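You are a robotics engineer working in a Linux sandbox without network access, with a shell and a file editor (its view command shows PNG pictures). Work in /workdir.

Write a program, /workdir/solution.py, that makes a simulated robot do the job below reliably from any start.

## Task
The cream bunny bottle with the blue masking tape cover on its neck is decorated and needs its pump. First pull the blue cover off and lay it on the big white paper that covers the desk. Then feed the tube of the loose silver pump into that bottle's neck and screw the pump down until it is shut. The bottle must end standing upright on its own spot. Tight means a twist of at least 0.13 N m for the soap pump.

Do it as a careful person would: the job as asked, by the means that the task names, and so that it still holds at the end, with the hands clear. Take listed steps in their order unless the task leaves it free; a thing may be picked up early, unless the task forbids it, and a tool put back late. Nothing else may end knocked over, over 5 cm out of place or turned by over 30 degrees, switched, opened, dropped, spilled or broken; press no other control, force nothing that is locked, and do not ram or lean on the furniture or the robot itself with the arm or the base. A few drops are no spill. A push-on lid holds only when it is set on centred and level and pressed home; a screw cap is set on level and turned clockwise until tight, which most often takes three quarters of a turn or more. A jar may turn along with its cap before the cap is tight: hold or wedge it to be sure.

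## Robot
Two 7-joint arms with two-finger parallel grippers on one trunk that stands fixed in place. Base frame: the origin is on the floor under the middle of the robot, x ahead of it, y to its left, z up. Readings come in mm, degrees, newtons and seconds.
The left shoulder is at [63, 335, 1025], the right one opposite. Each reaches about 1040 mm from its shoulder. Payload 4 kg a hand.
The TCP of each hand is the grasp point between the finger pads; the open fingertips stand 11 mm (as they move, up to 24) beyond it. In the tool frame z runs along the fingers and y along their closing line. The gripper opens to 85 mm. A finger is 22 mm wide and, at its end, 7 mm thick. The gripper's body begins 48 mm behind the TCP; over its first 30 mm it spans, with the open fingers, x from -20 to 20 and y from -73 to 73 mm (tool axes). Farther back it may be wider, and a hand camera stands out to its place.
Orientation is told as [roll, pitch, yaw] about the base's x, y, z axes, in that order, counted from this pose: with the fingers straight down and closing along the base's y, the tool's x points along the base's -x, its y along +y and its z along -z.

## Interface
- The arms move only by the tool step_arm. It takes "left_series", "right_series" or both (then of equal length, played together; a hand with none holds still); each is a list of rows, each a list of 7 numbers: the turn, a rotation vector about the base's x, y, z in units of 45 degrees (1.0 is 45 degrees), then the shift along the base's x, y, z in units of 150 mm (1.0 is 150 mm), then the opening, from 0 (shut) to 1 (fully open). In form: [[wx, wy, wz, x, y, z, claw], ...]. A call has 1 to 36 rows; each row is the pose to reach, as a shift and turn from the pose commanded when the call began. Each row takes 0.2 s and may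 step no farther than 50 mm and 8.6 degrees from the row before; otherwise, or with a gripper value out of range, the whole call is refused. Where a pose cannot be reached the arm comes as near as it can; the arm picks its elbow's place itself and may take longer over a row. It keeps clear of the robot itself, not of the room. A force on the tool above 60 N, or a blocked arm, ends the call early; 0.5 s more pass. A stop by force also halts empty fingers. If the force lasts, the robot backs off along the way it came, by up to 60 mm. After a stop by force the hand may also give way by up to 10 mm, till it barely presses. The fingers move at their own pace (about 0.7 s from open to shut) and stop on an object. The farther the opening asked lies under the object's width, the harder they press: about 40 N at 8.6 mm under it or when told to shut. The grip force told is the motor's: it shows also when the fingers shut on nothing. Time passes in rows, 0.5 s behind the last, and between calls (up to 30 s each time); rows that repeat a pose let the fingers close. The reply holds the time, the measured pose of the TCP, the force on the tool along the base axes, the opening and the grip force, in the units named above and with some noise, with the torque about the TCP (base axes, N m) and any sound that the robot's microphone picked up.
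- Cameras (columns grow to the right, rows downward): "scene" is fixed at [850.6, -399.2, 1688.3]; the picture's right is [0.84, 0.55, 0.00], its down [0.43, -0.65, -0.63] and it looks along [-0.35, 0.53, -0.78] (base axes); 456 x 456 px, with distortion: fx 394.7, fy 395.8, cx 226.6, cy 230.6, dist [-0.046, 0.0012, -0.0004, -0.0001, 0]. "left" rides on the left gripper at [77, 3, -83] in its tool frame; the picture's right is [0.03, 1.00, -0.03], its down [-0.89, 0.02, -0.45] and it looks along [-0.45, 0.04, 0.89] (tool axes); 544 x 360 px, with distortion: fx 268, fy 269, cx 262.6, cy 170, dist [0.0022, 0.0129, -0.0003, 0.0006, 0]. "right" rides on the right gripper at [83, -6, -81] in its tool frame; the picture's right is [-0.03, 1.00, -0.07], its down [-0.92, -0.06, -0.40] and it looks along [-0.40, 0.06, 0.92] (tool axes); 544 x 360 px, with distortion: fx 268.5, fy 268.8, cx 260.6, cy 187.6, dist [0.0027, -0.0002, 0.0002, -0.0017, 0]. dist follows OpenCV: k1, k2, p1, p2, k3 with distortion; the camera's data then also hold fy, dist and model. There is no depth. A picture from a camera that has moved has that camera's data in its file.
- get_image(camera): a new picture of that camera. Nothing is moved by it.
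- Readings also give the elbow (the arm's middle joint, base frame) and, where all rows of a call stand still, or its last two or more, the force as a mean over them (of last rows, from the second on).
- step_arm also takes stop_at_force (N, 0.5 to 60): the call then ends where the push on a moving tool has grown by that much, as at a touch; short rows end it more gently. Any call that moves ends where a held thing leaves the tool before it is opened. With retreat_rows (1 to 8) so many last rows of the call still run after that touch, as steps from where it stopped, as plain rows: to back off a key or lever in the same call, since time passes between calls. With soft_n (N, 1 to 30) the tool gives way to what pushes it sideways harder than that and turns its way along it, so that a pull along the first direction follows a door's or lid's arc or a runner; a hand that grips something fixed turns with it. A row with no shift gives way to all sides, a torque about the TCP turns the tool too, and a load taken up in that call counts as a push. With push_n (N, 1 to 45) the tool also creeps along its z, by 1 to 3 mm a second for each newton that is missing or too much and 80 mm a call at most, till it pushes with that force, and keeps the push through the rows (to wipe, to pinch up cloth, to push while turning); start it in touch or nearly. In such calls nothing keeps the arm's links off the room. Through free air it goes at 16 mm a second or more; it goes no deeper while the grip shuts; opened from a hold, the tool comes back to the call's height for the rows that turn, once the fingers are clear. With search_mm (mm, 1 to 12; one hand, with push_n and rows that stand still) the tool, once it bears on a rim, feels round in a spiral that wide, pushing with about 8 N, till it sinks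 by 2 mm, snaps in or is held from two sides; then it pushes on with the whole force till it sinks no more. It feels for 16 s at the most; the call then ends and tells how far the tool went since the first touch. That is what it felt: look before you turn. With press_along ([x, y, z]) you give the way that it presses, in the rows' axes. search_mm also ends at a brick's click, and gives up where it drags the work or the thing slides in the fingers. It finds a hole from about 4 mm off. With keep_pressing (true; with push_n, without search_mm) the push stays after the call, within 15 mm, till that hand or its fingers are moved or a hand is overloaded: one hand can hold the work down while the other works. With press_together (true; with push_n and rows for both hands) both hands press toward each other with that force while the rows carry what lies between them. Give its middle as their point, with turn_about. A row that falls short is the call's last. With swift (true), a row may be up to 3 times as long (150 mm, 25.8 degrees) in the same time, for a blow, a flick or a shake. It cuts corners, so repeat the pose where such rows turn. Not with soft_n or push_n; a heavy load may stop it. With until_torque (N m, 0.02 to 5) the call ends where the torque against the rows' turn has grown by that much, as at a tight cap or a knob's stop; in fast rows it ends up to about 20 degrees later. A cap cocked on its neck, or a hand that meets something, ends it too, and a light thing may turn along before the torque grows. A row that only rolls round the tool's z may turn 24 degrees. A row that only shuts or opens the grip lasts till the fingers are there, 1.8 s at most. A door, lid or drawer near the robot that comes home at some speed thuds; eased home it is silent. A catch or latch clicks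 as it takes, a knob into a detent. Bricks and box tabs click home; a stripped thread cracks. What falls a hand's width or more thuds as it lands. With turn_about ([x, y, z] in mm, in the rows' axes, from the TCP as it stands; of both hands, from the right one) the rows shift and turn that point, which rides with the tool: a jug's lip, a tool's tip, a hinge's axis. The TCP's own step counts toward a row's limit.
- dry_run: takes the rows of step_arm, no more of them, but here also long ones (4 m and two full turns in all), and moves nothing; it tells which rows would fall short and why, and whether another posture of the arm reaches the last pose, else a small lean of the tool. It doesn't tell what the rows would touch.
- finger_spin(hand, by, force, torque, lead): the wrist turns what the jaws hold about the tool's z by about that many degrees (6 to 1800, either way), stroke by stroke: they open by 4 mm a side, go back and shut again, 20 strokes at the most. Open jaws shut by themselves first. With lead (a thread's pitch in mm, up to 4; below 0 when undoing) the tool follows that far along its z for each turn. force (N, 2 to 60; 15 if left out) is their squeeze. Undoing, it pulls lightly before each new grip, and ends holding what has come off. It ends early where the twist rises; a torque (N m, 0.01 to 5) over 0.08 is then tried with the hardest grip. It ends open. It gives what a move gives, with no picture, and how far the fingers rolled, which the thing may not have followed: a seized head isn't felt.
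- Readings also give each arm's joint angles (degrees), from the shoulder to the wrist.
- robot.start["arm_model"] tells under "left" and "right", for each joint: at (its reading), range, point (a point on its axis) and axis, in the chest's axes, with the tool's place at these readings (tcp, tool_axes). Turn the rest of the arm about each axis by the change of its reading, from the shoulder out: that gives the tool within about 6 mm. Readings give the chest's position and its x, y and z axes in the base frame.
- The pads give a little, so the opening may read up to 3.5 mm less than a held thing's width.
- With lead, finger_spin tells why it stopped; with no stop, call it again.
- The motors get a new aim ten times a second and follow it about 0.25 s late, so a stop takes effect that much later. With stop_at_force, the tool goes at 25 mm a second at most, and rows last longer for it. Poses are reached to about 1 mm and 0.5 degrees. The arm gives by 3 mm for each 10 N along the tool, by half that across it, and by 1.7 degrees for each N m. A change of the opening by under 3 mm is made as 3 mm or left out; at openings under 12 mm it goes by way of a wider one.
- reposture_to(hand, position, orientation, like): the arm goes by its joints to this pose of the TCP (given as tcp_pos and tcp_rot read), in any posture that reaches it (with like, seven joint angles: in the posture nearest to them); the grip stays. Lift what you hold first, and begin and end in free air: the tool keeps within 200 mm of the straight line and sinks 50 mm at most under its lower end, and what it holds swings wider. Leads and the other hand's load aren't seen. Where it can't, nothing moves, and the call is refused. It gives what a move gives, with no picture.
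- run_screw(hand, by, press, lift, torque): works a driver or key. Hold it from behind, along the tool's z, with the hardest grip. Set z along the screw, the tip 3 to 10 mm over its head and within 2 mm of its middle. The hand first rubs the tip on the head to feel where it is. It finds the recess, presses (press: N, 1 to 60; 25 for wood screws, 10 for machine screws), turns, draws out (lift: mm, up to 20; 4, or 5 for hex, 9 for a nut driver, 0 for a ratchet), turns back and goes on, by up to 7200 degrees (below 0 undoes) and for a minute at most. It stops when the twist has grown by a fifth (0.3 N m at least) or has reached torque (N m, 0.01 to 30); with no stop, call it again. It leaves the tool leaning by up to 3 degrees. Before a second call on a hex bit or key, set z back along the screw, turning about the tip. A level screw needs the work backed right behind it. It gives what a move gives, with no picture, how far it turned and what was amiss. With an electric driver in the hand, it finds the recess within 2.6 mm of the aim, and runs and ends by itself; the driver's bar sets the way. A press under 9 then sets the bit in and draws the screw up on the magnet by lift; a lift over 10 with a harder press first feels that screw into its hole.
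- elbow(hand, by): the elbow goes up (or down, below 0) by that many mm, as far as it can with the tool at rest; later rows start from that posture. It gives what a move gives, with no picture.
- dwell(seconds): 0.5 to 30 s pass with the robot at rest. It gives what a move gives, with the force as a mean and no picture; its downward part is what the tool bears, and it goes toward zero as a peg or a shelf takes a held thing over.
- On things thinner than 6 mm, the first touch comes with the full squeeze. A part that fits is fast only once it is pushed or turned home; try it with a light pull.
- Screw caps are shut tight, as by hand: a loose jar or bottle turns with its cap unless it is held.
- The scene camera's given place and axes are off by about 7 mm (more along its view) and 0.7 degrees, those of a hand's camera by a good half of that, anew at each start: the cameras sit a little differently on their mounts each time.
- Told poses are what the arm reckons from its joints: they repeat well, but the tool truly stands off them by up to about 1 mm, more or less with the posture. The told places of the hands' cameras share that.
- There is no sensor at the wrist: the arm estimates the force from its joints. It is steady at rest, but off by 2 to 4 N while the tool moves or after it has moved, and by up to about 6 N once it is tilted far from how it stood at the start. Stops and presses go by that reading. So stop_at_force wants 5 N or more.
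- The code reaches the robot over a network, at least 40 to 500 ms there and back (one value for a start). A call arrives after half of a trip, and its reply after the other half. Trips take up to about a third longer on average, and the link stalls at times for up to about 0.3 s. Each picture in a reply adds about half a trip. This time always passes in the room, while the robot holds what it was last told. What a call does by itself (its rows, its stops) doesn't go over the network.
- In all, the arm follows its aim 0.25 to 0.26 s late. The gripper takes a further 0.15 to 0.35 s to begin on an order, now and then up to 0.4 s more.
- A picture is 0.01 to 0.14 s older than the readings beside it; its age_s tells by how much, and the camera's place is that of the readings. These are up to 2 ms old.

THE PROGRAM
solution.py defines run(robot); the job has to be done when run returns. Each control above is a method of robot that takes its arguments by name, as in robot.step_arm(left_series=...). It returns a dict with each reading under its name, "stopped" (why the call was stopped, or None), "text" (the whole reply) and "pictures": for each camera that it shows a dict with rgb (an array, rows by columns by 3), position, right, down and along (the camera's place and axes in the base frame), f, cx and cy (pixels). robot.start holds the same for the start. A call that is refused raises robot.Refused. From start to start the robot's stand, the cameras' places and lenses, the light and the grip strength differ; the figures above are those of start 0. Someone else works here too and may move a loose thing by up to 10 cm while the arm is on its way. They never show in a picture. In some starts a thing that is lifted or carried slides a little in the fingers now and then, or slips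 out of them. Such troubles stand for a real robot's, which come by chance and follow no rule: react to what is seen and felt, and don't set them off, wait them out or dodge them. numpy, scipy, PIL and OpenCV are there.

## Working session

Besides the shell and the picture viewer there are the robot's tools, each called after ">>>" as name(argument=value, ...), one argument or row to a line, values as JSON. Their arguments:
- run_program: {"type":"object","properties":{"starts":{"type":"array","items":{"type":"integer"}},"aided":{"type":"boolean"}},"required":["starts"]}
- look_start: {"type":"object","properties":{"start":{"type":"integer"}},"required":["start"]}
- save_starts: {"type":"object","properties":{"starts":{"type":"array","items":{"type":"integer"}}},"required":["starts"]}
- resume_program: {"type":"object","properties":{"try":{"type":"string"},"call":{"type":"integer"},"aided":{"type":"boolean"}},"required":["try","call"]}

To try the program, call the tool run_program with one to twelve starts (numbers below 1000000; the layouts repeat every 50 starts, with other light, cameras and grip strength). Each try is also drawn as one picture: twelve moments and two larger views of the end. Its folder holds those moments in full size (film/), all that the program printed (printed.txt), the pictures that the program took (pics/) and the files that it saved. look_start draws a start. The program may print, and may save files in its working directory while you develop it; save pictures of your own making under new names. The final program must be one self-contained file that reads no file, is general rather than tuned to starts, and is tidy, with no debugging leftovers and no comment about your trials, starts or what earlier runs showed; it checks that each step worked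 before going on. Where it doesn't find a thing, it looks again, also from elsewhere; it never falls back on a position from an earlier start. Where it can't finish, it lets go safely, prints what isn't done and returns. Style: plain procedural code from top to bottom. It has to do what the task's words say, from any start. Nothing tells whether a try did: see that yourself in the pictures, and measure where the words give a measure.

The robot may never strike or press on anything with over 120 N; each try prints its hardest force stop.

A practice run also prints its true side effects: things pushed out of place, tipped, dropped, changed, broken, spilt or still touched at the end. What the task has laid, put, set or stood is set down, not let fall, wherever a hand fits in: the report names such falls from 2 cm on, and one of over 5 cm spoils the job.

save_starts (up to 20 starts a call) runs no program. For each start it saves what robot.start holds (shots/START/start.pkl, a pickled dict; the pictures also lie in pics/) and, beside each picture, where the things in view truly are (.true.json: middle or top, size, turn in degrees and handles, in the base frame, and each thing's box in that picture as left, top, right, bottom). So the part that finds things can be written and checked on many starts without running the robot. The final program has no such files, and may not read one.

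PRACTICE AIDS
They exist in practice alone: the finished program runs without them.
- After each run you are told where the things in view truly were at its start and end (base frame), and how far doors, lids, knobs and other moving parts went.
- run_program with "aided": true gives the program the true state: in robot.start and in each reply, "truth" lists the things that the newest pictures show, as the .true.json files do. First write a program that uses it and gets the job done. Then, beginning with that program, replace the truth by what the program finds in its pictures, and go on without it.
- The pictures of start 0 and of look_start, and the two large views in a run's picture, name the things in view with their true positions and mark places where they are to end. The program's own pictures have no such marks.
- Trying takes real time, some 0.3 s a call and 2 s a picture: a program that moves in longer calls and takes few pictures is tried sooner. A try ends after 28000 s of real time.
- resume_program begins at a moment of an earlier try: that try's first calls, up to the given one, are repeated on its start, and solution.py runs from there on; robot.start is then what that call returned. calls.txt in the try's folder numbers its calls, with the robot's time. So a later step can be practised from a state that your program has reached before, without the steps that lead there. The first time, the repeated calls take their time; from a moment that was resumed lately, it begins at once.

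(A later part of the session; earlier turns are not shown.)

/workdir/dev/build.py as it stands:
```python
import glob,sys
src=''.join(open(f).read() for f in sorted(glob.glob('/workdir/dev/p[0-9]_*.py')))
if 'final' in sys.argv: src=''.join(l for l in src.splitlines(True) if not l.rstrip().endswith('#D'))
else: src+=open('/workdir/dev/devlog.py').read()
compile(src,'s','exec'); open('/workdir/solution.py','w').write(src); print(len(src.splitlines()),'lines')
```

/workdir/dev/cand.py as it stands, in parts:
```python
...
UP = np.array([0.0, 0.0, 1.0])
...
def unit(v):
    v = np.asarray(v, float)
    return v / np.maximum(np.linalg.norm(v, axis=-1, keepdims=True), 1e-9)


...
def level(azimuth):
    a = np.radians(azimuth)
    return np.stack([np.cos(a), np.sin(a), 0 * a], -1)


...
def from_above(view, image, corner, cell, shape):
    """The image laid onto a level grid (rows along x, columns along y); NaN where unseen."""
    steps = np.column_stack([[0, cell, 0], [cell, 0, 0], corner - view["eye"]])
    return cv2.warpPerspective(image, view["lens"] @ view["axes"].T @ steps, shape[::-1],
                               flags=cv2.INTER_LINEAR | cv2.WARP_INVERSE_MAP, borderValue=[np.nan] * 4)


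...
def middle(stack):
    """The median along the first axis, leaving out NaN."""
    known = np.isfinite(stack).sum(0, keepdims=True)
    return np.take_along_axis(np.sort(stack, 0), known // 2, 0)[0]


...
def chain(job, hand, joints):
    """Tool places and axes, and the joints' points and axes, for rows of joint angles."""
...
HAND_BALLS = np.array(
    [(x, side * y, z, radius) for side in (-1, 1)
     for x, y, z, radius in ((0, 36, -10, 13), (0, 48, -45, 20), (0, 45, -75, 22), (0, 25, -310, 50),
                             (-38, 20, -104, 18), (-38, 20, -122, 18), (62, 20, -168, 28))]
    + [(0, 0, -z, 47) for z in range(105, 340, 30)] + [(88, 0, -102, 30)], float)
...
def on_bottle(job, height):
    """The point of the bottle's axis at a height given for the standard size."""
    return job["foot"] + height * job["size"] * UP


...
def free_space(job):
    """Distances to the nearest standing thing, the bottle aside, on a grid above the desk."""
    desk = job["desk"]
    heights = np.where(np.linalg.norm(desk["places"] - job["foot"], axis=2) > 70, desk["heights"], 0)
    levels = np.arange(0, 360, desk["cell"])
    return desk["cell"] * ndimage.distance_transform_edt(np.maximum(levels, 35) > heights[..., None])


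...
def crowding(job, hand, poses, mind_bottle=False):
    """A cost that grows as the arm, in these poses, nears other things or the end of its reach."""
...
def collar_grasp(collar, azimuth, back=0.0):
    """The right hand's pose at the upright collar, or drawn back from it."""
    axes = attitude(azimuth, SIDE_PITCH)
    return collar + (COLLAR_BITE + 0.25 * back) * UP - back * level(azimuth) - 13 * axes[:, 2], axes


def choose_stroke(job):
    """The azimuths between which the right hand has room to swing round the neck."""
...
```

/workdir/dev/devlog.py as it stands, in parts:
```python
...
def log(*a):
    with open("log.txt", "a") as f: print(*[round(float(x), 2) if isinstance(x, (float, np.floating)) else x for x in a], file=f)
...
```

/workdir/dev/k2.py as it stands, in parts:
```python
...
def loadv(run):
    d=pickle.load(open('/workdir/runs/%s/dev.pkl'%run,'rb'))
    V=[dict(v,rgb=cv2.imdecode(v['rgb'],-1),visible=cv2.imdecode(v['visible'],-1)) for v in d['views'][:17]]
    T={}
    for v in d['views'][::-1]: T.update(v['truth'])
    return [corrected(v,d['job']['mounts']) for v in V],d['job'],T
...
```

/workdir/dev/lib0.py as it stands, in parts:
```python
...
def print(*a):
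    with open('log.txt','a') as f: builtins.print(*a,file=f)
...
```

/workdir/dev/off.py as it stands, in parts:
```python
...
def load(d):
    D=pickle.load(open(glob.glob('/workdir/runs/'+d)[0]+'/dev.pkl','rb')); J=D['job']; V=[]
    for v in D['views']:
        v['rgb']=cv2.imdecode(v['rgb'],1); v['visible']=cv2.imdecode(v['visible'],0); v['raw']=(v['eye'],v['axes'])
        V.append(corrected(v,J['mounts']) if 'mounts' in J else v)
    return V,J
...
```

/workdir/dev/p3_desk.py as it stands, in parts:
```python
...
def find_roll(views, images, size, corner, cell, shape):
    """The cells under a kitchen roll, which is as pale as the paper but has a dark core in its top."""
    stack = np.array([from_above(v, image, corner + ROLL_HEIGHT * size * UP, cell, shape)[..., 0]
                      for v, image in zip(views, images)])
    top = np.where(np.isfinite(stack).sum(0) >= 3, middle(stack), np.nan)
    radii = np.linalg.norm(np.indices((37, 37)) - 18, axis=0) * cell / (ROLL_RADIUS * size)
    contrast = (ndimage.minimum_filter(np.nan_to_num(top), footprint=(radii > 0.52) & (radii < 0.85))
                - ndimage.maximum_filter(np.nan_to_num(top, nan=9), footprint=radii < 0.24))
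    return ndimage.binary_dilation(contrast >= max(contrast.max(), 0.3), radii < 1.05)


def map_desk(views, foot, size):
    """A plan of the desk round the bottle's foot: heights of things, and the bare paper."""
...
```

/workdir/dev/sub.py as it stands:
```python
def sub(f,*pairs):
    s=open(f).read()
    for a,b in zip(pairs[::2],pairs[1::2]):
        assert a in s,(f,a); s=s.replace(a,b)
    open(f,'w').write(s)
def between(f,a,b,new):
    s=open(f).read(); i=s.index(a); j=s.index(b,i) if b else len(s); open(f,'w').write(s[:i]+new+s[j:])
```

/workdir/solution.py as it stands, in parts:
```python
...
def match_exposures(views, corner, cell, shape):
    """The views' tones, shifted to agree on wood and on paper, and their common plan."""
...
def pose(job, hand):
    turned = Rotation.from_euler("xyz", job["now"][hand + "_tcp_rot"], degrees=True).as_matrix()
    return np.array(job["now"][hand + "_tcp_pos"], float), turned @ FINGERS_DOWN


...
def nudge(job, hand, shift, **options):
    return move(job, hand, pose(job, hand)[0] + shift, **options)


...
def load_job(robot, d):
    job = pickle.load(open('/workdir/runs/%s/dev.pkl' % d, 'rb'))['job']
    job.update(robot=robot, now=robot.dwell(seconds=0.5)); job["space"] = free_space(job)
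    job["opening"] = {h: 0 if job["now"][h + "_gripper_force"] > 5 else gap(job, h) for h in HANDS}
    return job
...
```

>>> run_program(
  starts=[115,83,87,90,118,66],
  aided=true,
)

```text
start 115: the program ran to its end; ended at 438 s after 213 calls; force stops 0; side effects: none; picture: runs/035_start115/film.png
truly, at the start (base frame, mm): soap dispenser bottle middle [841.0, -22.0, 899.0], turned -94.0 degrees; kitchen roll middle [518.0, -371.0, 941.0], turned -152.0 degrees; masking tape cover middle [841.0, -22.0, 973.0], turned -94.0 degrees; soap pump plunger middle [648.0, -218.0, 833.0], slid to -0.0 (shut 0.0, open 13.0)
truly, at the end (base frame, mm): soap dispenser bottle middle [839.0, -22.0, 899.0], turned -95.0 degrees; kitchen roll middle [518.0, -371.0, 941.0], turned -152.0 degrees; soap pump plunger middle [849.0, -24.0, 1012.0], slid to -0.0 (shut 0.0, open 13.0); soap pump middle [839.0, -22.0, 914.0], turned 73.0 degrees
truly, parts that move: soap pump plunger slides from 0 (shut) to 13 (open) mm: -0 at the start, -0 to -0 on the way, -0 at the end
The pump is shut after 362 degrees, with 0.90 N m.
Done.

start 83: the program ran to its end; ended at 573 s after 264 calls; force stops 0; side effects: none; picture: runs/035_start83/film.png
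truly, at the start (base frame, mm): soap dispenser bottle middle [831.0, 46.0, 776.0], turned -90.0 degrees; kitchen roll middle [560.0, -279.0, 813.0], turned -120.0 degrees; frog money bank middle [638.0, 55.0, 760.0], turned -83.0 degrees; masking tape cover middle [831.0, 46.0, 840.0], turned -90.0 degrees; soap pump plunger middle [679.0, -133.0, 720.0], slid to -0.0 (shut 0.0, open 11.0); flat paintbrush middle [775.0, 248.0, 710.0], turned 9.0 degrees
truly, at the end (base frame, mm): soap dispenser bottle middle [831.0, 47.0, 776.0], turned -90.0 degrees; kitchen roll middle [560.0, -279.0, 813.0], turned -120.0 degrees; soap pump plunger middle [837.0, 41.0, 874.0], slid to -0.0 (shut 0.0, open 11.0); frog money bank middle [638.0, 55.0, 760.0], turned -83.0 degrees; soap pump middle [831.0, 47.0, 789.0], turned 40.0 degrees
truly, parts that move: soap pump plunger slides from 0 (shut) to 11 (open) mm: -0 at the start, -0 to 0.1 on the way, -0 at the end
The pump is shut after 360 degrees, with 1.38 N m.
Done.

start 87: the program ran to its end; ended at 452 s after 231 calls; force stops 0; side effects: none; picture: runs/035_start87/film.png
truly, at the start (base frame, mm): soap dispenser bottle middle [790.0, 51.0, 876.0], turned -93.0 degrees; kitchen roll middle [500.0, -352.0, 918.0], turned -4.0 degrees; soap pump plunger middle [608.0, -143.0, 813.0], slid to -0.0 (shut 0.0, open 13.0); glitter jar lid middle [746.0, -308.0, 919.0], turned -29.0 degrees; soap pump middle [704.0, -148.0, 813.0], turned -93.0 degrees
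truly, at the end (base frame, mm): soap dispenser bottle middle [790.0, 50.0, 876.0], turned -93.0 degrees; kitchen roll middle [500.0, -352.0, 918.0], turned -4.0 degrees; soap pump plunger middle [799.0, 49.0, 987.0], slid to -0.0 (shut 0.0, open 13.0); glitter jar lid middle [746.0, -308.0, 919.0], turned -29.0 degrees; soap pump middle [790.0, 50.0, 891.0], turned 83.0 degrees
truly, parts that move: soap pump plunger slides from 0 (shut) to 13 (open) mm: -0 at the start, -0 to -0 on the way, -0 at the end; ink pad lid turns from 0 (shut) to 180 (open) degrees: 180 at the start, 180 to 180 on the way, 180 at the end
The pump is shut after 363 degrees, with 1.15 N m.
Done.

start 90: the program ran to its end; ended at 604 s after 274 calls; force stops 0; side effects: none; picture: runs/035_start90/film.png
truly, at the start (base frame, mm): soap dispenser bottle middle [786.0, 72.0, 871.0], turned -94.0 degrees; kitchen roll middle [545.0, -319.0, 912.0], turned -35.0 degrees; glitter jar lid middle [616.0, 69.0, 913.0], turned 66.0 degrees; soap pump plunger middle [604.0, -116.0, 809.0], slid to -0.0 (shut 0.0, open 12.0); wood stain jar lid middle [678.0, 214.0, 917.0], turned 91.0 degrees; soap pump middle [699.0, -122.0, 809.0], turned -93.0 degrees; glitter jar middle [616.0, 69.0, 855.0], turned 66.0 degrees; wood stain jar middle [678.0, 214.0, 857.0], turned 91.0 degrees; masking tape cover middle [786.0, 72.0, 942.0], turned -94.0 degrees
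truly, at the end (base frame, mm): soap dispenser bottle middle [783.0, 71.0, 871.0], turned -95.0 degrees; wood stain jar lid middle [673.0, 214.0, 917.0], turned 91.0 degrees; glitter jar lid middle [616.0, 69.0, 913.0], turned 66.0 degrees; kitchen roll middle [545.0, -319.0, 912.0], turned -35.0 degrees; soap pump plunger middle [791.0, 66.0, 980.0], slid to -0.0 (shut 0.0, open 12.0); wood stain jar middle [674.0, 214.0, 857.0], turned 91.0 degrees; soap pump middle [783.0, 71.0, 886.0], turned 56.0 degrees; glitter jar middle [616.0, 69.0, 855.0], turned 66.0 degrees
truly, parts that move: soap pump plunger slides from 0 (shut) to 12 (open) mm: -0 at the start, -0 to -0 on the way, -0 at the end
The pump is shut after 362 degrees, with 0.44 N m.
Done.

start 118: the program ran to its end; ended at 590 s after 237 calls; force stops 0; side effects: none; picture: runs/035_start118/film.png
truly, at the start (base frame, mm): soap dispenser bottle middle [817.0, 77.0, 878.0], turned -93.0 degrees; kitchen roll middle [590.0, -308.0, 919.0], turned -27.0 degrees; soap pump plunger middle [634.0, -116.0, 814.0], slid to -0.0 (shut 0.0, open 13.0); soap pump middle [730.0, -122.0, 815.0], turned -93.0 degrees; masking tape cover middle [817.0, 77.0, 950.0], turned -93.0 degrees
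truly, at the end (base frame, mm): soap dispenser bottle middle [816.0, 76.0, 878.0], turned -93.0 degrees; kitchen roll middle [590.0, -308.0, 919.0], turned -27.0 degrees; soap pump plunger middle [822.0, 70.0, 988.0], slid to -0.0 (shut 0.0, open 13.0); soap pump middle [816.0, 76.0, 892.0], turned 44.0 degrees
truly, parts that move: soap pump plunger slides from 0 (shut) to 13 (open) mm: -0 at the start, -0 to -0 on the way, -0 at the end
The pump is shut after 361 degrees, with 0.58 N m.
Done.

start 66: the program ran to its end; ended at 564 s after 232 calls; force stops 0; side effects: none; picture: runs/035_start66/film.png
truly, at the start (base frame, mm): soap dispenser bottle middle [838.0, 160.0, 779.0], turned -87.0 degrees; wood stain jar lid middle [756.0, -182.0, 815.0], turned 19.0 degrees; glitter jar lid middle [589.0, 104.0, 819.0], turned -104.0 degrees; wood stain jar middle [756.0, -182.0, 764.0], turned 19.0 degrees; glitter jar middle [589.0, 104.0, 766.0], turned -104.0 degrees; soap pump plunger middle [696.0, -25.0, 723.0], slid to -0.0 (shut 0.0, open 11.0); soap pump middle [781.0, -17.0, 723.0], turned -85.0 degrees; flat paintbrush middle [726.0, 312.0, 713.0], turned 49.0 degrees; wooden gift tag middle [760.0, -433.0, 711.0], turned 3.0 degrees
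truly, at the end (base frame, mm): soap dispenser bottle middle [836.0, 159.0, 779.0], turned -88.0 degrees; glitter jar lid middle [589.0, 104.0, 819.0], turned -104.0 degrees; wood stain jar lid middle [756.0, -182.0, 815.0], turned 19.0 degrees; soap pump plunger middle [845.0, 157.0, 877.0], slid to -0.0 (shut 0.0, open 11.0); glitter jar middle [589.0, 104.0, 766.0], turned -104.0 degrees; soap pump middle [836.0, 159.0, 792.0], turned 76.0 degrees; wood stain jar middle [756.0, -182.0, 764.0], turned 19.0 degrees; kitchen roll middle [892.0, 349.0, 816.0], turned 100.0 degrees
truly, parts that move: soap pump plunger slides from 0 (shut) to 11 (open) mm: -0 at the start, -0 to -0 on the way, -0 at the end; ink pad lid turns from 0 (shut) to 180 (open) degrees: 180 at the start, 180 to 180 on the way, 180 at the end
The pump is shut after 362 degrees, with 1.24 N m.
Done.
```

```bash
cd /workdir && cat > dev/k8.py <<'E'
import sys,re; sys.path.insert(0,'/workdir/dev')
import cand as N, numpy as np, pickle, glob
np.set_printoptions(precision=0,suppress=True,linewidth=200)
for d in sorted(glob.glob('/workdir/runs/%s_*'%sys.argv[1])):
    D=pickle.load(open(d+'/dev.pkl','rb')); J=D['job']; T={}
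    for v in D['views'][::-1]: T.update(v['truth'])
    rows={'l':[],'r':[]}
    for l in open(d+'/log.txt'):
        m=re.match(r'\s+([lr]) ([\d.]+) .* q \[([^\]]*)\]',l)
        if m: rows[m[1]].append([float(m[2])]+[float(x) for x in m[3].split()])
    print(d[-12:],'stroke',J['stroke'],'left',round(J['left azimuth']))
    for n in ('kitchen roll','wood stain jar','glitter jar','frog money bank'):
        if n not in T: continue
        a=T[n]; c=np.array(a['centre']); top=c[2]+a['size'][2]/2+(4 if 'jar' in n else 0); rad=min(a['size'][:2])/2; out=[]
        for h in ('left','right'):
            R=np.array(rows[h[0]]); P,A,pts,_=N.chain(J,h,R[:,1:])
            B=np.concatenate([P[:,None]+N.HAND_BALLS[:,:3]@A.transpose(0,2,1)]+[(pts[:,5]+k*(pts[:,3]-pts[:,5]))[:,None] for k in (.15,.3,.5,.75,1)],1)
            r=np.r_[N.HAND_BALLS[:,3],[48]*5]
            dx=np.linalg.norm((B-c)[...,:2],axis=2)-rad; dz=B[...,2]-top
            cl=np.hypot(dx.clip(0),dz.clip(0))+np.minimum(np.maximum(dx,dz),0)-r
            i,k=np.unravel_index(cl.argmin(),cl.shape); out.append('%s %.0f mm t=%.0f ball %s'%(h,cl.min(),R[i,0],N.HAND_BALLS[k,:3] if k<len(N.HAND_BALLS) else 'forearm'))
        print('   ',n,(c-J['foot'])[:2],'|',' | '.join(out))
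E
python3 dev/k8.py 035
```

```text
035_start115 stroke (67.0, 13.0) left -76
    kitchen roll [-323. -349.] | left 382 mm t=126 ball [  0.  36. -10.] | right 24 mm t=280 ball forearm
    frog money bank [ 370. -190.] | left 341 mm t=394 ball [  0. -36. -10.] | right 235 mm t=280 ball [  0.  48. -45.]
035_start118 stroke (39.0, 0.0) left -80
    kitchen roll [-226. -385.] | left 366 mm t=226 ball [  0.  36. -10.] | right -16 mm t=350 ball forearm
    frog money bank [203. 191.] | left 123 mm t=556 ball [  0. -45. -75.] | right 219 mm t=428 ball [  0. -36. -10.]
/035_start66 stroke (63.0, 24.0) left -56
    kitchen roll [ 54. 188.] | left 28 mm t=140 ball [  0. -45. -75.] | right 120 mm t=353 ball [  0. -36. -10.]
    wood stain jar [ -82. -343.] | left 291 mm t=220 ball [  0.  36. -10.] | right 54 mm t=276 ball [  0. -48. -45.]
    glitter jar [-249.  -57.] | left 129 mm t=220 ball [  0.  45. -75.] | right 29 mm t=426 ball [ -38.  -20. -122.]
/035_start83 stroke (37.0, 16.0) left -64
    kitchen roll [-271. -326.] | left 333 mm t=147 ball [  0.  48. -45.] | right 6 mm t=531 ball [   0.   25. -310.]
    frog money bank [-193.    8.] | left 59 mm t=144 ball [  0.  48. -45.] | right 20 mm t=499 ball [ -38.  -20. -122.]
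/035_start87 stroke (66.0, 12.0) left -80
    kitchen roll [-290. -402.] | left 408 mm t=126 ball [  0.  36. -10.] | right 34 mm t=379 ball [   0.  -25. -310.]
    glitter jar [ -44. -358.] | left 316 mm t=126 ball [  0.  36. -10.] | right 90 mm t=277 ball [   0.   25. -310.]
    frog money bank [ 409. -191.] | left 378 mm t=126 ball [  0. -36. -10.] | right 281 mm t=300 ball [  0.  48. -45.]
/035_start90 stroke (43.0, 22.0) left -88
    kitchen roll [-240. -391.] | left 379 mm t=144 ball [  0.  36. -10.] | right 18 mm t=564 ball [   0.   25. -310.]
    wood stain jar [-107.  142.] | left 1 mm t=139 ball [  0.  45. -75.] | right 70 mm t=408 ball [  0. -48. -45.]
    glitter jar [-169.   -3.] | left 67 mm t=144 ball [  0.  48. -45.] | right 9 mm t=445 ball [ -38.  -20. -104.]
    frog money bank [ 365. -190.] | left 335 mm t=146 ball [  0. -36. -10.] | right 284 mm t=361 ball [  0.  36. -10.]
```

```bash
cd /workdir && cat > dev/k9.py <<'E'
import sys,re; sys.path.insert(0,'/workdir/dev')
import cand as N, numpy as np, pickle, glob
np.set_printoptions(precision=0,suppress=True,linewidth=220)
for d in sorted(glob.glob('/workdir/runs/%s_*'%sys.argv[1])):
    D=pickle.load(open(d+'/dev.pkl','rb')); J=D['job']; T={}
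    for v in D['views'][::-1]: T.update(v['truth'])
    if 'kitchen roll' in T:
        a=T['kitchen roll']; c=np.array(a['centre']); r=np.linalg.norm((J['desk']['places']-c)[...,:2],axis=2)
        print(d[-12:],J['stroke'],a['size'],np.percentile(J['desk']['heights'][r<a['size'][0]/2],[5,50,95]))
        J['space']=N.free_space(J); collar=N.on_bottle(J,N.COLLAR_SHUT)
        print('  cost',{x:round(N.crowding(J,'right',[N.collar_grasp(collar,x,b) for b in (0,25,50,70)]+[N.collar_grasp(collar+70*N.level(x-90)+50*N.UP,x,30)])) for x in range(4,80,6)})
    R=[]
    for l in open(d+'/log.txt'):
        m=re.match(r'\s+r ([\d.]+) .* az (\S+) pt (\S+) .* q \[([^\]]*)\]',l)
        if m and abs(float(m[3])-20)<3: R.append([float(m[1]),float(m[2])]+[float(x) for x in m[4].split()])
    R=np.array(R); P,A,pts,_=N.chain(J,'right',R[:,2:])
    w=N.unit(pts[:,5]-pts[:,1]); e=pts[:,3]-pts[:,1]; e-=w*(e*w).sum(1)[:,None]; left=N.unit(np.cross(N.UP,w))
    sw=np.degrees(np.arctan2((e*left).sum(1),(e*np.cross(w,left)).sum(1)))
    print('  swivel',sw[::5])
E
python3 dev/k9.py 035; grep -E "^ +r 3[45][0-9]\." runs/035_start118/log.txt | cut -c1-200
```

```text
035_start115 (67.0, 13.0) [121.0, 121.0, 248.0] [0. 0. 0.]
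  cost {4: 0, 10: 0, 16: 0, 22: 0, 28: 0, 34: 0, 40: 0, 46: 0, 52: 0, 58: 0, 64: 0, 70: 498, 76: 1567}
  swivel [-4. -4. 37. 34. 33. 38. 44. 40. 45. 38. 40.]
035_start118 (39.0, 0.0) [117.0, 117.0, 241.0] [244. 244. 244.]
  cost {4: 0, 10: 0, 16: 0, 22: 0, 28: 0, 34: 0, 40: 1, 46: 88, 52: 169, 58: 168, 64: 175, 70: 126, 76: 1070}
  swivel [ -1.  -3. -74. -74. -70. -74. -75. -72. -74. -76. -73. -72. -72. -73. -58.]
/035_start66 (63.0, 24.0) [104.0, 104.0, 214.0] [217. 217. 217.]
  cost {4: 0, 10: 0, 16: 0, 22: 0, 28: 0, 34: 0, 40: 0, 46: 0, 52: 0, 58: 0, 64: 0, 70: 774, 76: 1797}
  swivel [ -1.   2. -13. -26.  54.  55.  58.  56.  55.  60.  61.  63.  67.  65.  69.  65.  73.]
/035_start83 (37.0, 16.0) [104.0, 104.0, 214.0] [219. 219. 219.]
  cost {4: 0, 10: 0, 16: 0, 22: 0, 28: 0, 34: 22, 40: 86, 46: 113, 52: 109, 58: 100, 64: 42, 70: 72, 76: 1131}
  swivel [-2. -7.  8. 17. 16. 16. 22. 21. 32. 34. 26. 29. 40. 35. 37. 44. 45. 42. 44. 46. 39.]
/035_start87 (66.0, 12.0) [117.0, 117.0, 241.0] [245. 245. 245.]
  cost {4: 0, 10: 0, 16: 0, 22: 0, 28: 0, 34: 0, 40: 0, 46: 0, 52: 1, 58: 1, 64: 0, 70: 0, 76: 127}
  swivel [ -2.  -3.  -7. -14.  54.  56.  55.  54.  55.  54.  56.  56.  59.  57.  57.]
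/035_start90 (43.0, 22.0) [116.0, 116.0, 237.0] [242. 242. 242.]
  cost {4: 49, 10: 50, 16: 47, 22: 29, 28: 6, 34: 0, 40: 0, 46: 51, 52: 114, 58: 107, 64: 118, 70: 55, 76: 1}
  swivel [ -2.  -5. -10.  -2.   2.  18.  12.  10.  10.  15.  14.  26.  21.  20.  31.  33.  27.  29.  38.  35.  35.  41.  37.  35.]
    r 341.8 [ -7.21  -6.45 168.96] az 38.6 pt 12.6 F [0.6, -0.5, 3.2] M 0.29 gap 34.1 0 34.0 q [-10  81 -77  82 164  31 -92] 
    r 350.1 [ -8.11  -5.55 159.16] az 37.8 pt 12.9 F [1.6, -2.3, 3.2] M 0.4 gap 34.1 0 33.6 q [ -9  83 -78  82 164  33 -91] 
    r 354.5 [ -9.31  -2.65 158.96] az 19.0 pt 12.8 F [0.8, -1.7, 1.7] M 0.4 gap 34.1 0 32.9 q [  1  83 -78  82 162  61 -96] 
    r 358.2 [ -9.91   0.15 158.76] az -0.2 pt 12.9 F [1.1, -1.2, 1.3] M 0.24 gap 34.1 0 33.9 q [  16   82  -73   69  155   80 -101] 
```

```bash
cd /workdir && cat > dev/k10.py <<'E'
import sys,re; sys.path.insert(0,'/workdir/dev')
import cand as N, numpy as np, pickle, glob
np.set_printoptions(precision=0,suppress=True,linewidth=220)
def swivel(J,h,Q):
    P,A,pts,_=N.chain(J,h,Q)
    w=N.unit(pts[:,5]-pts[:,1]); e=pts[:,3]-pts[:,1]; e-=w*(e*w).sum(1)[:,None]; left=N.unit(np.cross(N.UP,w))
    return np.degrees(np.arctan2((e*left).sum(1),(e*np.cross(w,left)).sum(1))),pts[:,3,2]-J['foot'][2]
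if __name__=='__main__':
    d='/workdir/runs/'+sys.argv[1]; J=pickle.load(open(d+'/dev.pkl','rb'))['job']; print(J['model']['right']['range'])
    for l in open(d+'/log.txt'):
        m=re.match(r'\s+r ([\d.]+) \[([^\]]*)\] az (\S+) pt (\S+) .* q \[([^\]]*)\](.*)',l)
        if m and float(sys.argv[2])<float(m[1])<float(sys.argv[3]):
            q=np.array([m[5].split()],float); print(m[1],np.array(m[2].split(),float),m[3],m[4],q[0],*swivel(J,'right',q),'R' if m[6].strip() else '')
E
python3 dev/k10.py 035_start118 295 352; python3 dev/k10.py 035_start115 205 250
cat > dev/k11.py <<'E'
import sys; sys.path.insert(0,'/workdir/dev')
from k2 import *
V,J,T=loadv('035_start115'); a=T['kitchen roll']; c=np.array(a['centre']); s=J['size']; print(s,J['foot'],c+a['size'][2]/2*UP, J['foot'][2]+222*s)
top=np.r_[c[:2],J['foot'][2]+222*s]; ims=[]
for v in V:
    img=v['rgb'].astype(np.float32); img[v['visible']==0]=np.nan
    ims.append(from_above(v,img,top-[110,110,0],2,(110,110))[::-1,::-1,::-1])
ims.append(middle(np.array(ims)))
ims=[np.nan_to_num(i).astype(np.uint8) for i in ims]
cv2.imwrite('/workdir/dev/t.png',np.vstack([np.hstack(ims[:9]),np.hstack(ims[9:])]))
E
python3 dev/k11.py
```

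```text
[[-175.0, 175.0], [-126.0, 126.0], [-175.0, 175.0], [2.0, 145.0], [-175.0, 175.0], [-117.0, 117.0], [-175.0, 175.0]]
296.9 [ -62. -282.  438.] -18.9 45.2 [ 22.  31.   0.  45.  30.  69. 106.] [-1.] [585.] R
301.0 [  22. -288.  513.] -16.6 20.0 [23. 33.  2. 50. 52. 46. 49.] [0.] [577.] R
305.1 [  63. -211.  561.] -2.6 4.1 [23. 34.  1. 54. 76. 25. -6.] [-0.] [573.] R
308.9 [ 53. -93. 525.] 19.1 3.4 [ 20.  36.  -4.  58. 100.   5. -61.] [-4.] [565.] R
310.8 [ 52. -93. 526.] 19.1 3.4 [ 20.  36.  -4.  58. 100.   5. -61.] [-4.] [565.] 
313.5 [ 27. -40. 474.] 29.7 9.5 [ 21.  36.  -3.  61. 113.  -7. -91.] [-3.] [565.] R
316.1 [ -9.  -9. 400.] 39.1 20.1 [  24.   37.    4.   63.  120.  -20. -117.] [2.] [560.] R
317.7 [-10. -10. 327.] 38.8 20.0 [ 10.  42. -23.  71. 109.  -5. -91.] [-17.] [539.] 
321.3 [ -7.  -8. 320.] 39.1 12.8 [ -8.  60. -68.  76. 137.  19. -86.] [-57.] [440.] 
324.1 [ -8.  -6. 305.] 39.0 12.5 [ -8.  62. -70.  77. 141.  21. -87.] [-59.] [427.] 
328.0 [ -8.  -7. 265.] 39.1 12.5 [ -9.  68. -74.  79. 149.  25. -88.] [-65.] [388.] 
333.0 [ -8.  -7. 204.] 39.1 12.5 [-10.  76. -76.  81. 160.  28. -92.] [-71.] [332.] 
335.9 [ -8.  -7. 194.] 39.1 12.9 [-10.  77. -76.  81. 160.  28. -92.] [-72.] [325.] 
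341.8 [ -7.  -6. 169.] 38.6 12.6 [-10.  81. -77.  82. 164.  31. -92.] [-75.] [297.] 
350.1 [ -8.  -6. 159.] 37.8 12.9 [ -9.  83. -78.  82. 164.  33. -91.] [-77.] [282.] 
[[-175.0, 175.0], [-126.0, 126.0], [-175.0, 175.0], [2.0, 145.0], [-175.0, 175.0], [-117.0, 117.0], [-175.0, 175.0]]
205.1 [-161. -205.  330.] 0.7 71.2 [ 11.  32.   0.  48.   4.  82. 169.] [-1.] [565.] R
206.5 [-160. -205.  179.] 0.6 71.1 [ 10.  33.  -2.  73.   5.  55. 167.] [-2.] [561.] 
211.3 [-161. -204.   89.] 0.6 71.2 [  9.  38.  -4.  82.   9.  42. 163.] [-3.] [540.] 
214.2 [-161. -204.   50.] -0.6 71.1 [  9.  41.  -3.  85.  10.  36. 161.] [-3.] [526.] 
216.2 [-160. -205.   30.] -0.1 71.1 [  8.  43.  -6.  86.  14.  34. 159.] [-5.] [516.] 
218.1 [-160. -205.   30.] -0.1 71.1 [  8.  43.  -6.  86.  14.  34. 159.] [-5.] [516.] 
219.7 [-160. -204.   90.] -0.1 71.1 [  7.  38.  -8.  82.  13.  42. 160.] [-6.] [540.] 
221.0 [-160. -204.  189.] -0.1 71.2 [  5.  33. -10.  72.  12.  58. 162.] [-7.] [561.] 
222.8 [-194. -211.  400.] -0.1 71.1 [  6.  30. -12.  38.  11.  94. 167.] [-10.] [573.] 
224.1 [-241. -220.  400.] -0.1 71.0 [  4.  21. -14.  52.  10.  89. 166.] [-8.] [601.] 
226.5 [-230. -119.  400.] 57.4 61.6 [  1.  25. -13.  51. -14.  85. 136.] [-8.] [590.] R
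228.9 [-166.  -40.  400.] 70.2 40.6 [  1.  33.  -8.  50. -40.  74. 108.] [-6.] [561.] R
231.4 [-72. -14. 400.] 66.9 19.9 [  2.  42.   0.  51. -69.  65.  84.] [-1.] [521.] R
232.8 [ -5. -10. 335.] 67.1 20.4 [  3.  56.   0.  34. -68.  66.  80.] [-2.] [443.] 
234.8 [ -4.  -8. 329.] 67.0 16.2 [  1.  56.  -3.  39. -72.  64.  87.] [-4.] [443.] 
236.6 [ -4.  -8. 313.] 66.9 15.8 [  1.  56.  -4.  42. -73.  62.  91.] [-5.] [444.] 
240.1 [ -4.  -7. 273.] 67.0 15.8 [  0.  58.  -6.  46. -74.  60.  97.] [-7.] [431.] 
244.1 [ -4.  -8. 207.] 66.9 15.7 [  0.  62.  -7.  50. -78.  58. 106.] [-8.] [406.] 
246.1 [ -4.  -8. 198.] 66.9 15.8 [  0.  62.  -7.  51. -78.  58. 107.] [-8.] [406.] 
1.1186755779835817 [841. -22. 817.] [ 518. -371. 1065.] 1065.337349252997
```

View /workdir/dev/t.png

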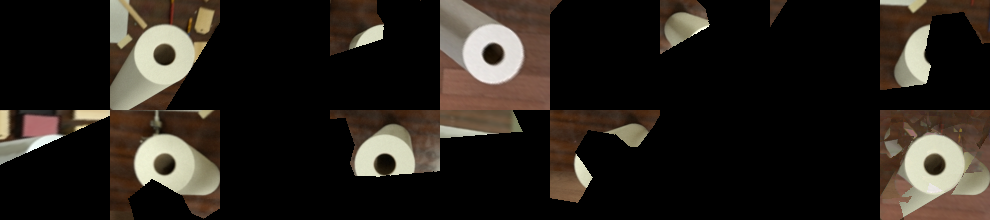

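```bash
cd /workdir && cat > dev/k12.py <<'E'
import sys; sys.path.insert(0,'/workdir/dev')
from k2 import *
from multiprocessing import Pool
def one(run):
    V,J,T=loadv(run); s=J['size']; corner, cell, shape = J['foot'] - [460, 600, 0], 4, (190, 290)
    images,plan=match_exposures(V,corner,cell,shape)
    st=np.array([from_above(v,im,corner+222*s*UP,cell,shape)[...,0] for v,im in zip(V,images)])
    top=middle(st); rr=np.linalg.norm(np.indices((37,37))-18,axis=0)*cell/s/54
    core=np.where(np.isfinite(st).sum(0)>=2,top,9)
    sc=ndimage.minimum_filter(np.nan_to_num(top,nan=9),footprint=(rr>.52)&(rr<.85))-ndimage.maximum_filter(core,footprint=rr<.24)
    k=np.unravel_index(sc.argmax(),shape); a=T.get('kitchen roll')
    return run,round(float(sc.max()),2),4*np.array(k)-[460,600],None if not a else (np.array(a['centre'])-J['foot'])[:2],np.isfinite(st).sum(0)[k]
if __name__=='__main__':
    R=pickle.load(open('/workdir/dev/cache/runlist.pkl','rb'))+[f.split('/')[3] for f in glob.glob('/workdir/runs/035*')]
    res=sorted(Pool(2).map(one,R),key=lambda r:-r[1])
    for i,x in enumerate(res):
        if i<30 or x[3] is not None: print(*x)
E
OMP_NUM_THREADS=1 python3 dev/k12.py; grep -E " 3(2[0-9]|3[0-6])\." runs/035_start118/calls.txt
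python3 dev/build.py; cat >> solution.py <<'E'


def run(robot):
    job = load_job(robot, '035_start118')
    def show(tag):
        r = job["now"]; print(tag, r["t"], pose(job, "right")[0] - job["foot"], r["right_tcp_rot"], r["right_elbow"], r["right_joint angles"], r["right_force"], r["stopped"], [l for l in r["text"].split("\n") if l and not l.startswith(("t:", "left", "right", "chest"))])
    show("start")
    for _ in range(3):
        try:
            job["now"] = robot.elbow(hand="right", by=200); show("elbow")
        except robot.Refused as e: print("refused", e)
    nudge(job, "right", -60 * UP, pace=5, stop_at_force=8); show("down")
    for _ in range(2):
        try:
            job["now"] = robot.elbow(hand="right", by=200); show("elbow")
        except robot.Refused as e: print("refused", e)
    nudge(job, "right", -30 * UP, pace=3, stop_at_force=8); show("down")
E
```

```text
025_start83 1.34 [-276 -328] [-272. -326.] 9
035_start83 1.33 [-272 -324] [-271. -326.] 9
019_start90 1.27 [-240 -388] [-240. -391.] 9
035_start87 1.27 [-292 -408] [-290. -402.] 6
035_start90 1.25 [-240 -388] [-240. -391.] 9
022_start65 1.17 [-324 -348] [-323. -349.] 7
018_start40 1.16 [-240 -392] [-241. -392.] 7
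029_start56 1.07 [-192 -344] [-192. -343.] 10
029_start72 1.04 [-272 -336] [-271. -334.] 10
018_start33 1.03 [-236   12] [-235.   15.] 16
028_start64 1.02 [-192   16] [-189.   19.] 16
035_start118 1.02 [-228 -380] [-226. -385.] 9
035_start115 0.99 [-328 -348] [-323. -349.] 4
019_start54 0.98 [ -36 -364] [ -31. -363.] 15
029_start14 0.96 [-192   16] [-188.   18.] 15
033_start82 0.94 [-116 -356] [-113. -354.] 10
033_start114 0.94 [-192   16] [-189.   18.] 15
025_start87 0.89 [ 36 272] [ 38. 277.] 9
022_start68 0.83 [ 144 -232] [ 143. -230.] 13
022_start70 0.82 [ 104 -272] [ 107. -273.] 13
018_start0 0.76 [180 168] [184. 169.] 7
022_start66 0.75 [ 52 188] [ 54. 189.] 12
032_start105 0.73 [176 228] [175. 228.] 10
035_start66 0.71 [ 52 188] [ 54. 188.] 12
019_start55 0.51 [172 228] [174. 230.] 12
019_start61 0.15 [232 516] None 4
025_start85 0.09 [ 40 556] None 3
028_start71 0.05 [-460 -108] None 2
029_start53 0.04 [ 256 -600] None 3
025_start84 0.04 [-460  -68] None 3
129 321.3 s step_arm
130 321.9 s get_image
131 324.1 s step_arm
132 328.0 s step_arm
133 328.7 s get_image
134 333.0 s step_arm
135 333.5 s get_image
136 335.9 s step_arm
1472 lines
```

>>> resume_program(
  try="035_start118",
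  call=132,
  aided=true,
)

```text
start 118: the program ran to its end; ended at 351 s after 8 calls; force stops 0; side effects: dispenser is still touched; pump is still touched; picture: runs/036_start118/film.png
truly, at the start (base frame, mm): soap dispenser bottle middle [817.0, 77.0, 878.0], turned -93.0 degrees; frog money bank middle [559.0, -307.0, 852.0], turned -105.0 degrees; soap pump plunger middle [634.0, -116.0, 814.0], slid to -0.0 (shut 0.0, open 13.0); soap pump middle [730.0, -122.0, 815.0], turned -93.0 degrees; masking tape cover middle [817.0, 77.0, 950.0], turned -93.0 degrees
truly, at the end (base frame, mm): soap dispenser bottle middle [816.0, 76.0, 878.0], turned -93.0 degrees; soap pump middle [817.0, 77.0, 912.0], turned 45.0 degrees; soap pump plunger middle [822.0, 70.0, 1008.0], slid to -0.0 (shut 0.0, open 13.0); masking tape cover middle [801.0, -18.0, 810.0], turned -106.0 degrees; glue dish middle [936.0, -12.0, 810.0], turned -41.0 degrees; bunny cut-out middle [1021.0, 160.0, 800.0], its own corners [[992.0, 143.0, 800.0], [1013.0, 130.0, 800.0], [1048.0, 175.0, 800.0], [1015.0, 186.0, 800.0]], 100% lying open; yellow flower cut-out middle [1029.0, 49.0, 800.0], its own corners [[1007.0, 31.0, 800.0], [1048.0, 26.0, 800.0], [1054.0, 53.0, 800.0], [1009.0, 74.0, 800.0]], 100% lying open; flat paintbrush middle [771.0, 316.0, 803.0], turned 18.0 degrees; kitchen roll middle [960.0, -154.0, 920.0], turned -27.0 degrees; lilac flower cut-out middle [1086.0, 20.0, 800.0], its own corners [[1060.0, 10.0, 800.0], [1096.0, -5.0, 800.0], [1110.0, 30.0, 800.0], [1074.0, 51.0, 800.0]], 100% lying open; pink flower cut-out middle [1081.0, 254.0, 800.0], its own corners [[1052.0, 240.0, 800.0], [1086.0, 229.0, 800.0], [1099.0, 280.0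, 800.0], [1084.0, 285.0, 800.0]], 100% lying open; glue bottle middle [1183.0, 213.0, 846.0], turned -28.0 degrees; glue bottle cap middle [1183.0, 213.0, 893.0], turned -28.0 degrees; sealer jar middle [1154.0, 299.0, 855.0], turned -1.0 degrees; wooden stir stick middle [846.0, -317.0, 800.0], turned 43.0 degrees; sealer jar lid middle [1154.0, 299.0, 905.0], turned -1.0 degrees
truly, parts that move: soap pump plunger slides from 0 (shut) to 13 (open) mm: -0 at the start, -0 to -0 on the way, -0 at the end
start 335.0 [ -9.01  -5.95 265.46] [1.0, 77.3, -139.9] [441.9, -399.9, 1187.0] [-8.9, 68.2, -73.7, 79.0, 147.8, 25.1, -87.7] [1.2, -1.5, 2.2] None []
elbow 338.3 [ -8.71  -6.25 264.96] [1.1, 77.2, -139.9] [405.1, -350.9, 1264.2] [-2.2, 56.0, -49.3, 79.3, 174.4, 18.4, -134.8] [0.9, -0.6, 0.8] None []
elbow 339.6 [ -8.61  -6.35 264.96] [1.0, 77.2, -140.0] [406.0, -350.9, 1264.1] [-2.2, 56.0, -49.3, 79.3, 174.3, 18.4, -134.8] [0.9, -0.6, 0.8] None []
elbow 340.9 [ -8.61  -6.35 265.06] [1.0, 77.2, -140.0] [406.0, -350.9, 1264.1] [-2.2, 56.0, -49.3, 79.3, 174.3, 18.4, -134.8] [0.9, -0.6, 0.8] None []
down 344.4 [ -8.21  -6.25 205.16] [0.9, 77.3, -140.1] [447.9, -388.1, 1178.1] [-7.2, 69.4, -64.1, 81.1, 167.6, 25.5, -110.8] [1.0, -0.7, 3.4] None []
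elbow 346.3 [ -8.41  -5.95 205.46] [1.1, 77.3, -139.8] [438.0, -370.9, 1204.2] [-5.0, 65.5, -56.7, 81.2, 174.5, 24.5, -124.3] [0.6, -1.2, 3.0] None []
elbow 347.6 [ -8.31  -6.15 205.06] [1.0, 77.2, -140.0] [438.0, -370.9, 1204.2] [-5.0, 65.5, -56.8, 81.2, 174.5, 24.5, -124.2] [0.6, -1.2, 3.0] None []
down 350.7 [ -8.31  -6.15 175.16] [0.9, 77.3, -140.1] [461.1, -399.0, 1134.2] [-8.4, 75.8, -69.2, 81.5, 168.2, 28.1, -103.7] [0.8, -1.8, 2.8] None []
```

```bash
cd /workdir && cat > dev/k13.py <<'E'
import sys,re; sys.path.insert(0,'/workdir/dev')
from k10 import *
out=[]
for d in sorted(sum([glob.glob('/workdir/runs/%s_*/dev.pkl'%r) for r in sys.argv[1:]],[])):
    J=pickle.load(open(d,'rb'))['job']
    if 'stroke' not in J: continue
    R=[]
    for l in open(d[:-7]+'log.txt'):
        m=re.match(r'\s+r ([\d.]+) \[([^\]]*)\] az (\S+) pt (\S+) .* q \[([^\]]*)\]',l)
        if m and float(m[4])<24 and float(m[2].split()[2])<215: R.append([float(m[1]),float(m[3])]+[float(x) for x in m[5].split()])
    if not R: continue
    R=np.array(R); sw,z=swivel(J,'right',R[:,2:])
    out.append((J['stroke'],d.split('/')[3],'y',round(J['foot'][1]),'swivel',np.percentile(sw,[0,50,100]),'q5',np.percentile(R[:,6],[0,50,100]),'q6',np.percentile(R[:,7],[0,50,100]),'elbow z',round(z.min())))
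out.sort(key=lambda x:x[:2])
for x in out:
    if x[0][0]<60 or x[5][1]<0: print(*x)
print(len(out), min(x[-1] for x in out))
E
python3 dev/k13.py 019 022 025 028 029 030 032 033 035
```

```text
(35.0, 14.0) 029_start56 y 103 swivel [ 1. 49. 61.] q5 [-19.  20.  34.] q6 [-59. -37. -16.] elbow z 384
(36.0, 0.0) 019_start56 y 103 swivel [ 1. 41. 75.] q5 [-41.  21.  35.] q6 [-59. -34.  14.] elbow z 318
(36.0, 0.0) 028_start72 y 39 swivel [-45. -10.  60.] q5 [-56.  13.  70.] q6 [-66. -45.  -5.] elbow z 388
(36.0, 0.0) 029_start72 y 30 swivel [ 1. 34. 58.] q5 [-57.  24.  39.] q6 [-62. -42.  -5.] elbow z 394
(37.0, 16.0) 025_start83 y 47 swivel [ 2. 37. 53.] q5 [-10.  26.  40.] q6 [-65. -42. -25.] elbow z 414
(37.0, 16.0) 035_start83 y 47 swivel [ 2. 32. 48.] q5 [-17.  25.  41.] q6 [-62. -40. -27.] elbow z 429
(39.0, 0.0) 035_start118 y 77 swivel [-77. -73.   7.] q5 [ 42. 146. 164.] q6 [-31.  49.  91.] elbow z 282
(43.0, 4.0) 025_start82 y 18 swivel [-24.  59.  74.] q5 [-176. -139.   67.] q6 [-28.  51.  81.] elbow z 307
(43.0, 4.0) 028_start82 y 19 swivel [-27.  58.  75.] q5 [-172. -138.   67.] q6 [-28.  36.  83.] elbow z 307
(43.0, 4.0) 029_start82 y 19 swivel [-27.  56.  74.] q5 [-172. -139.   68.] q6 [-28.  47.  82.] elbow z 314
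(43.0, 22.0) 032_start82 y 19 swivel [-26.  34.  48.] q5 [-163. -135.   68.] q6 [-28.  41.  67.] elbow z 398
(43.0, 22.0) 033_start82 y 19 swivel [-18.  35.  46.] q5 [-173. -134.   67.] q6 [-28.  44.  67.] elbow z 404
(43.0, 22.0) 035_start90 y 72 swivel [-3. 25. 41.] q5 [-8. 40. 58.] q6 [-62. -36. -24.] elbow z 444
(46.0, 25.0) 019_start90 y 72 swivel [-5. 20. 36.] q5 [-2. 45. 64.] q6 [-64. -38. -28.] elbow z 456
(58.0, 10.0) 019_start54 y 72 swivel [-19.  74.  80.] q5 [-176. -152.   86.] q6 [-46.  44.  97.] elbow z 303
(66.0, 12.0) 022_start68 y 76 swivel [-8. -7. -6.] q5 [-84. -84. -75.] q6 [46. 51. 54.] elbow z 424
(66.0, 12.0) 028_start99 y 43 swivel [-12.  -0.  11.] q5 [-35.  71.  94.] q6 [-65. -52. -40.] elbow z 468
(66.0, 12.0) 032_start103 y 38 swivel [-13.  -3.  70.] q5 [-176.  -91.   94.] q6 [-59.  37. 104.] elbow z 349
(68.0, 14.0) 022_start71 y 3 swivel [-6. -4. -3.] q5 [-89.  91.  92.] q6 [-61. -60.  60.] elbow z 479
(72.0, 36.0) 022_start73 y 7 swivel [-6. -4. -3.] q5 [-81. -80. -76.] q6 [58. 64. 66.] elbow z 430
(72.0, 51.0) 032_start114 y 47 swivel [-20. -12.  -3.] q5 [-125.  -94.  -72.] q6 [33. 43. 64.] elbow z 401
(72.0, 51.0) 033_start114 y 47 swivel [-19. -12.  -4.] q5 [-125.  -84.  -74.] q6 [33. 46. 65.] elbow z 401
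(73.0, 49.0) 028_start14 y 47 swivel [-17.  -8.   2.] q5 [-137.  -88.  -74.] q6 [36. 55. 67.] elbow z 394
(73.0, 49.0) 029_start14 y 47 swivel [-16.  -6.   0.] q5 [-133.  -86.  -76.] q6 [37. 55. 69.] elbow z 394
(75.0, 51.0) 028_start64 y 46 swivel [-20. -12.  -4.] q5 [-127.  -84.  -71.] q6 [33. 50. 70.] elbow z 372
87 229
```

```bash
cd /workdir && python3 - <<'E'
import sys; sys.path.insert(0,'dev')
from sub import *
sub('dev/p3_desk.py',"    top = np.where(np.isfinite(stack).sum(0) >= 3, middle(stack), np.nan)\n","    top, seen = middle(stack), np.isfinite(stack).sum(0)\n",
"minimum_filter(np.nan_to_num(top), footprint","minimum_filter(np.where(seen > 0, top, 9), footprint",
"maximum_filter(np.nan_to_num(top, nan=9), footprint","maximum_filter(np.where(seen > 1, top, 9), footprint")
E
python3 dev/build.py final && grep -n -E "#D|dev_|log\(|open\(|pickle|truth" solution.py; awk 'length>120' solution.py; cp solution.py dev/cand.py; cp solution.py dev/final_037.py
cd dev && python3 - <<'E'
import k2,cand as N,numpy as np
V,J,T=k2.loadv('035_start115'); J['desk']=N.map_desk(V,J['foot'],J['size']); J['space']=N.free_space(J); print(N.choose_stroke(J))
E
```

```text
1386 lines
218:    logs = np.log(cv2.GaussianBlur(view["rgb"].astype(np.float32), (0, 0), blur) + 20)
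(31.0, 4.0)
```

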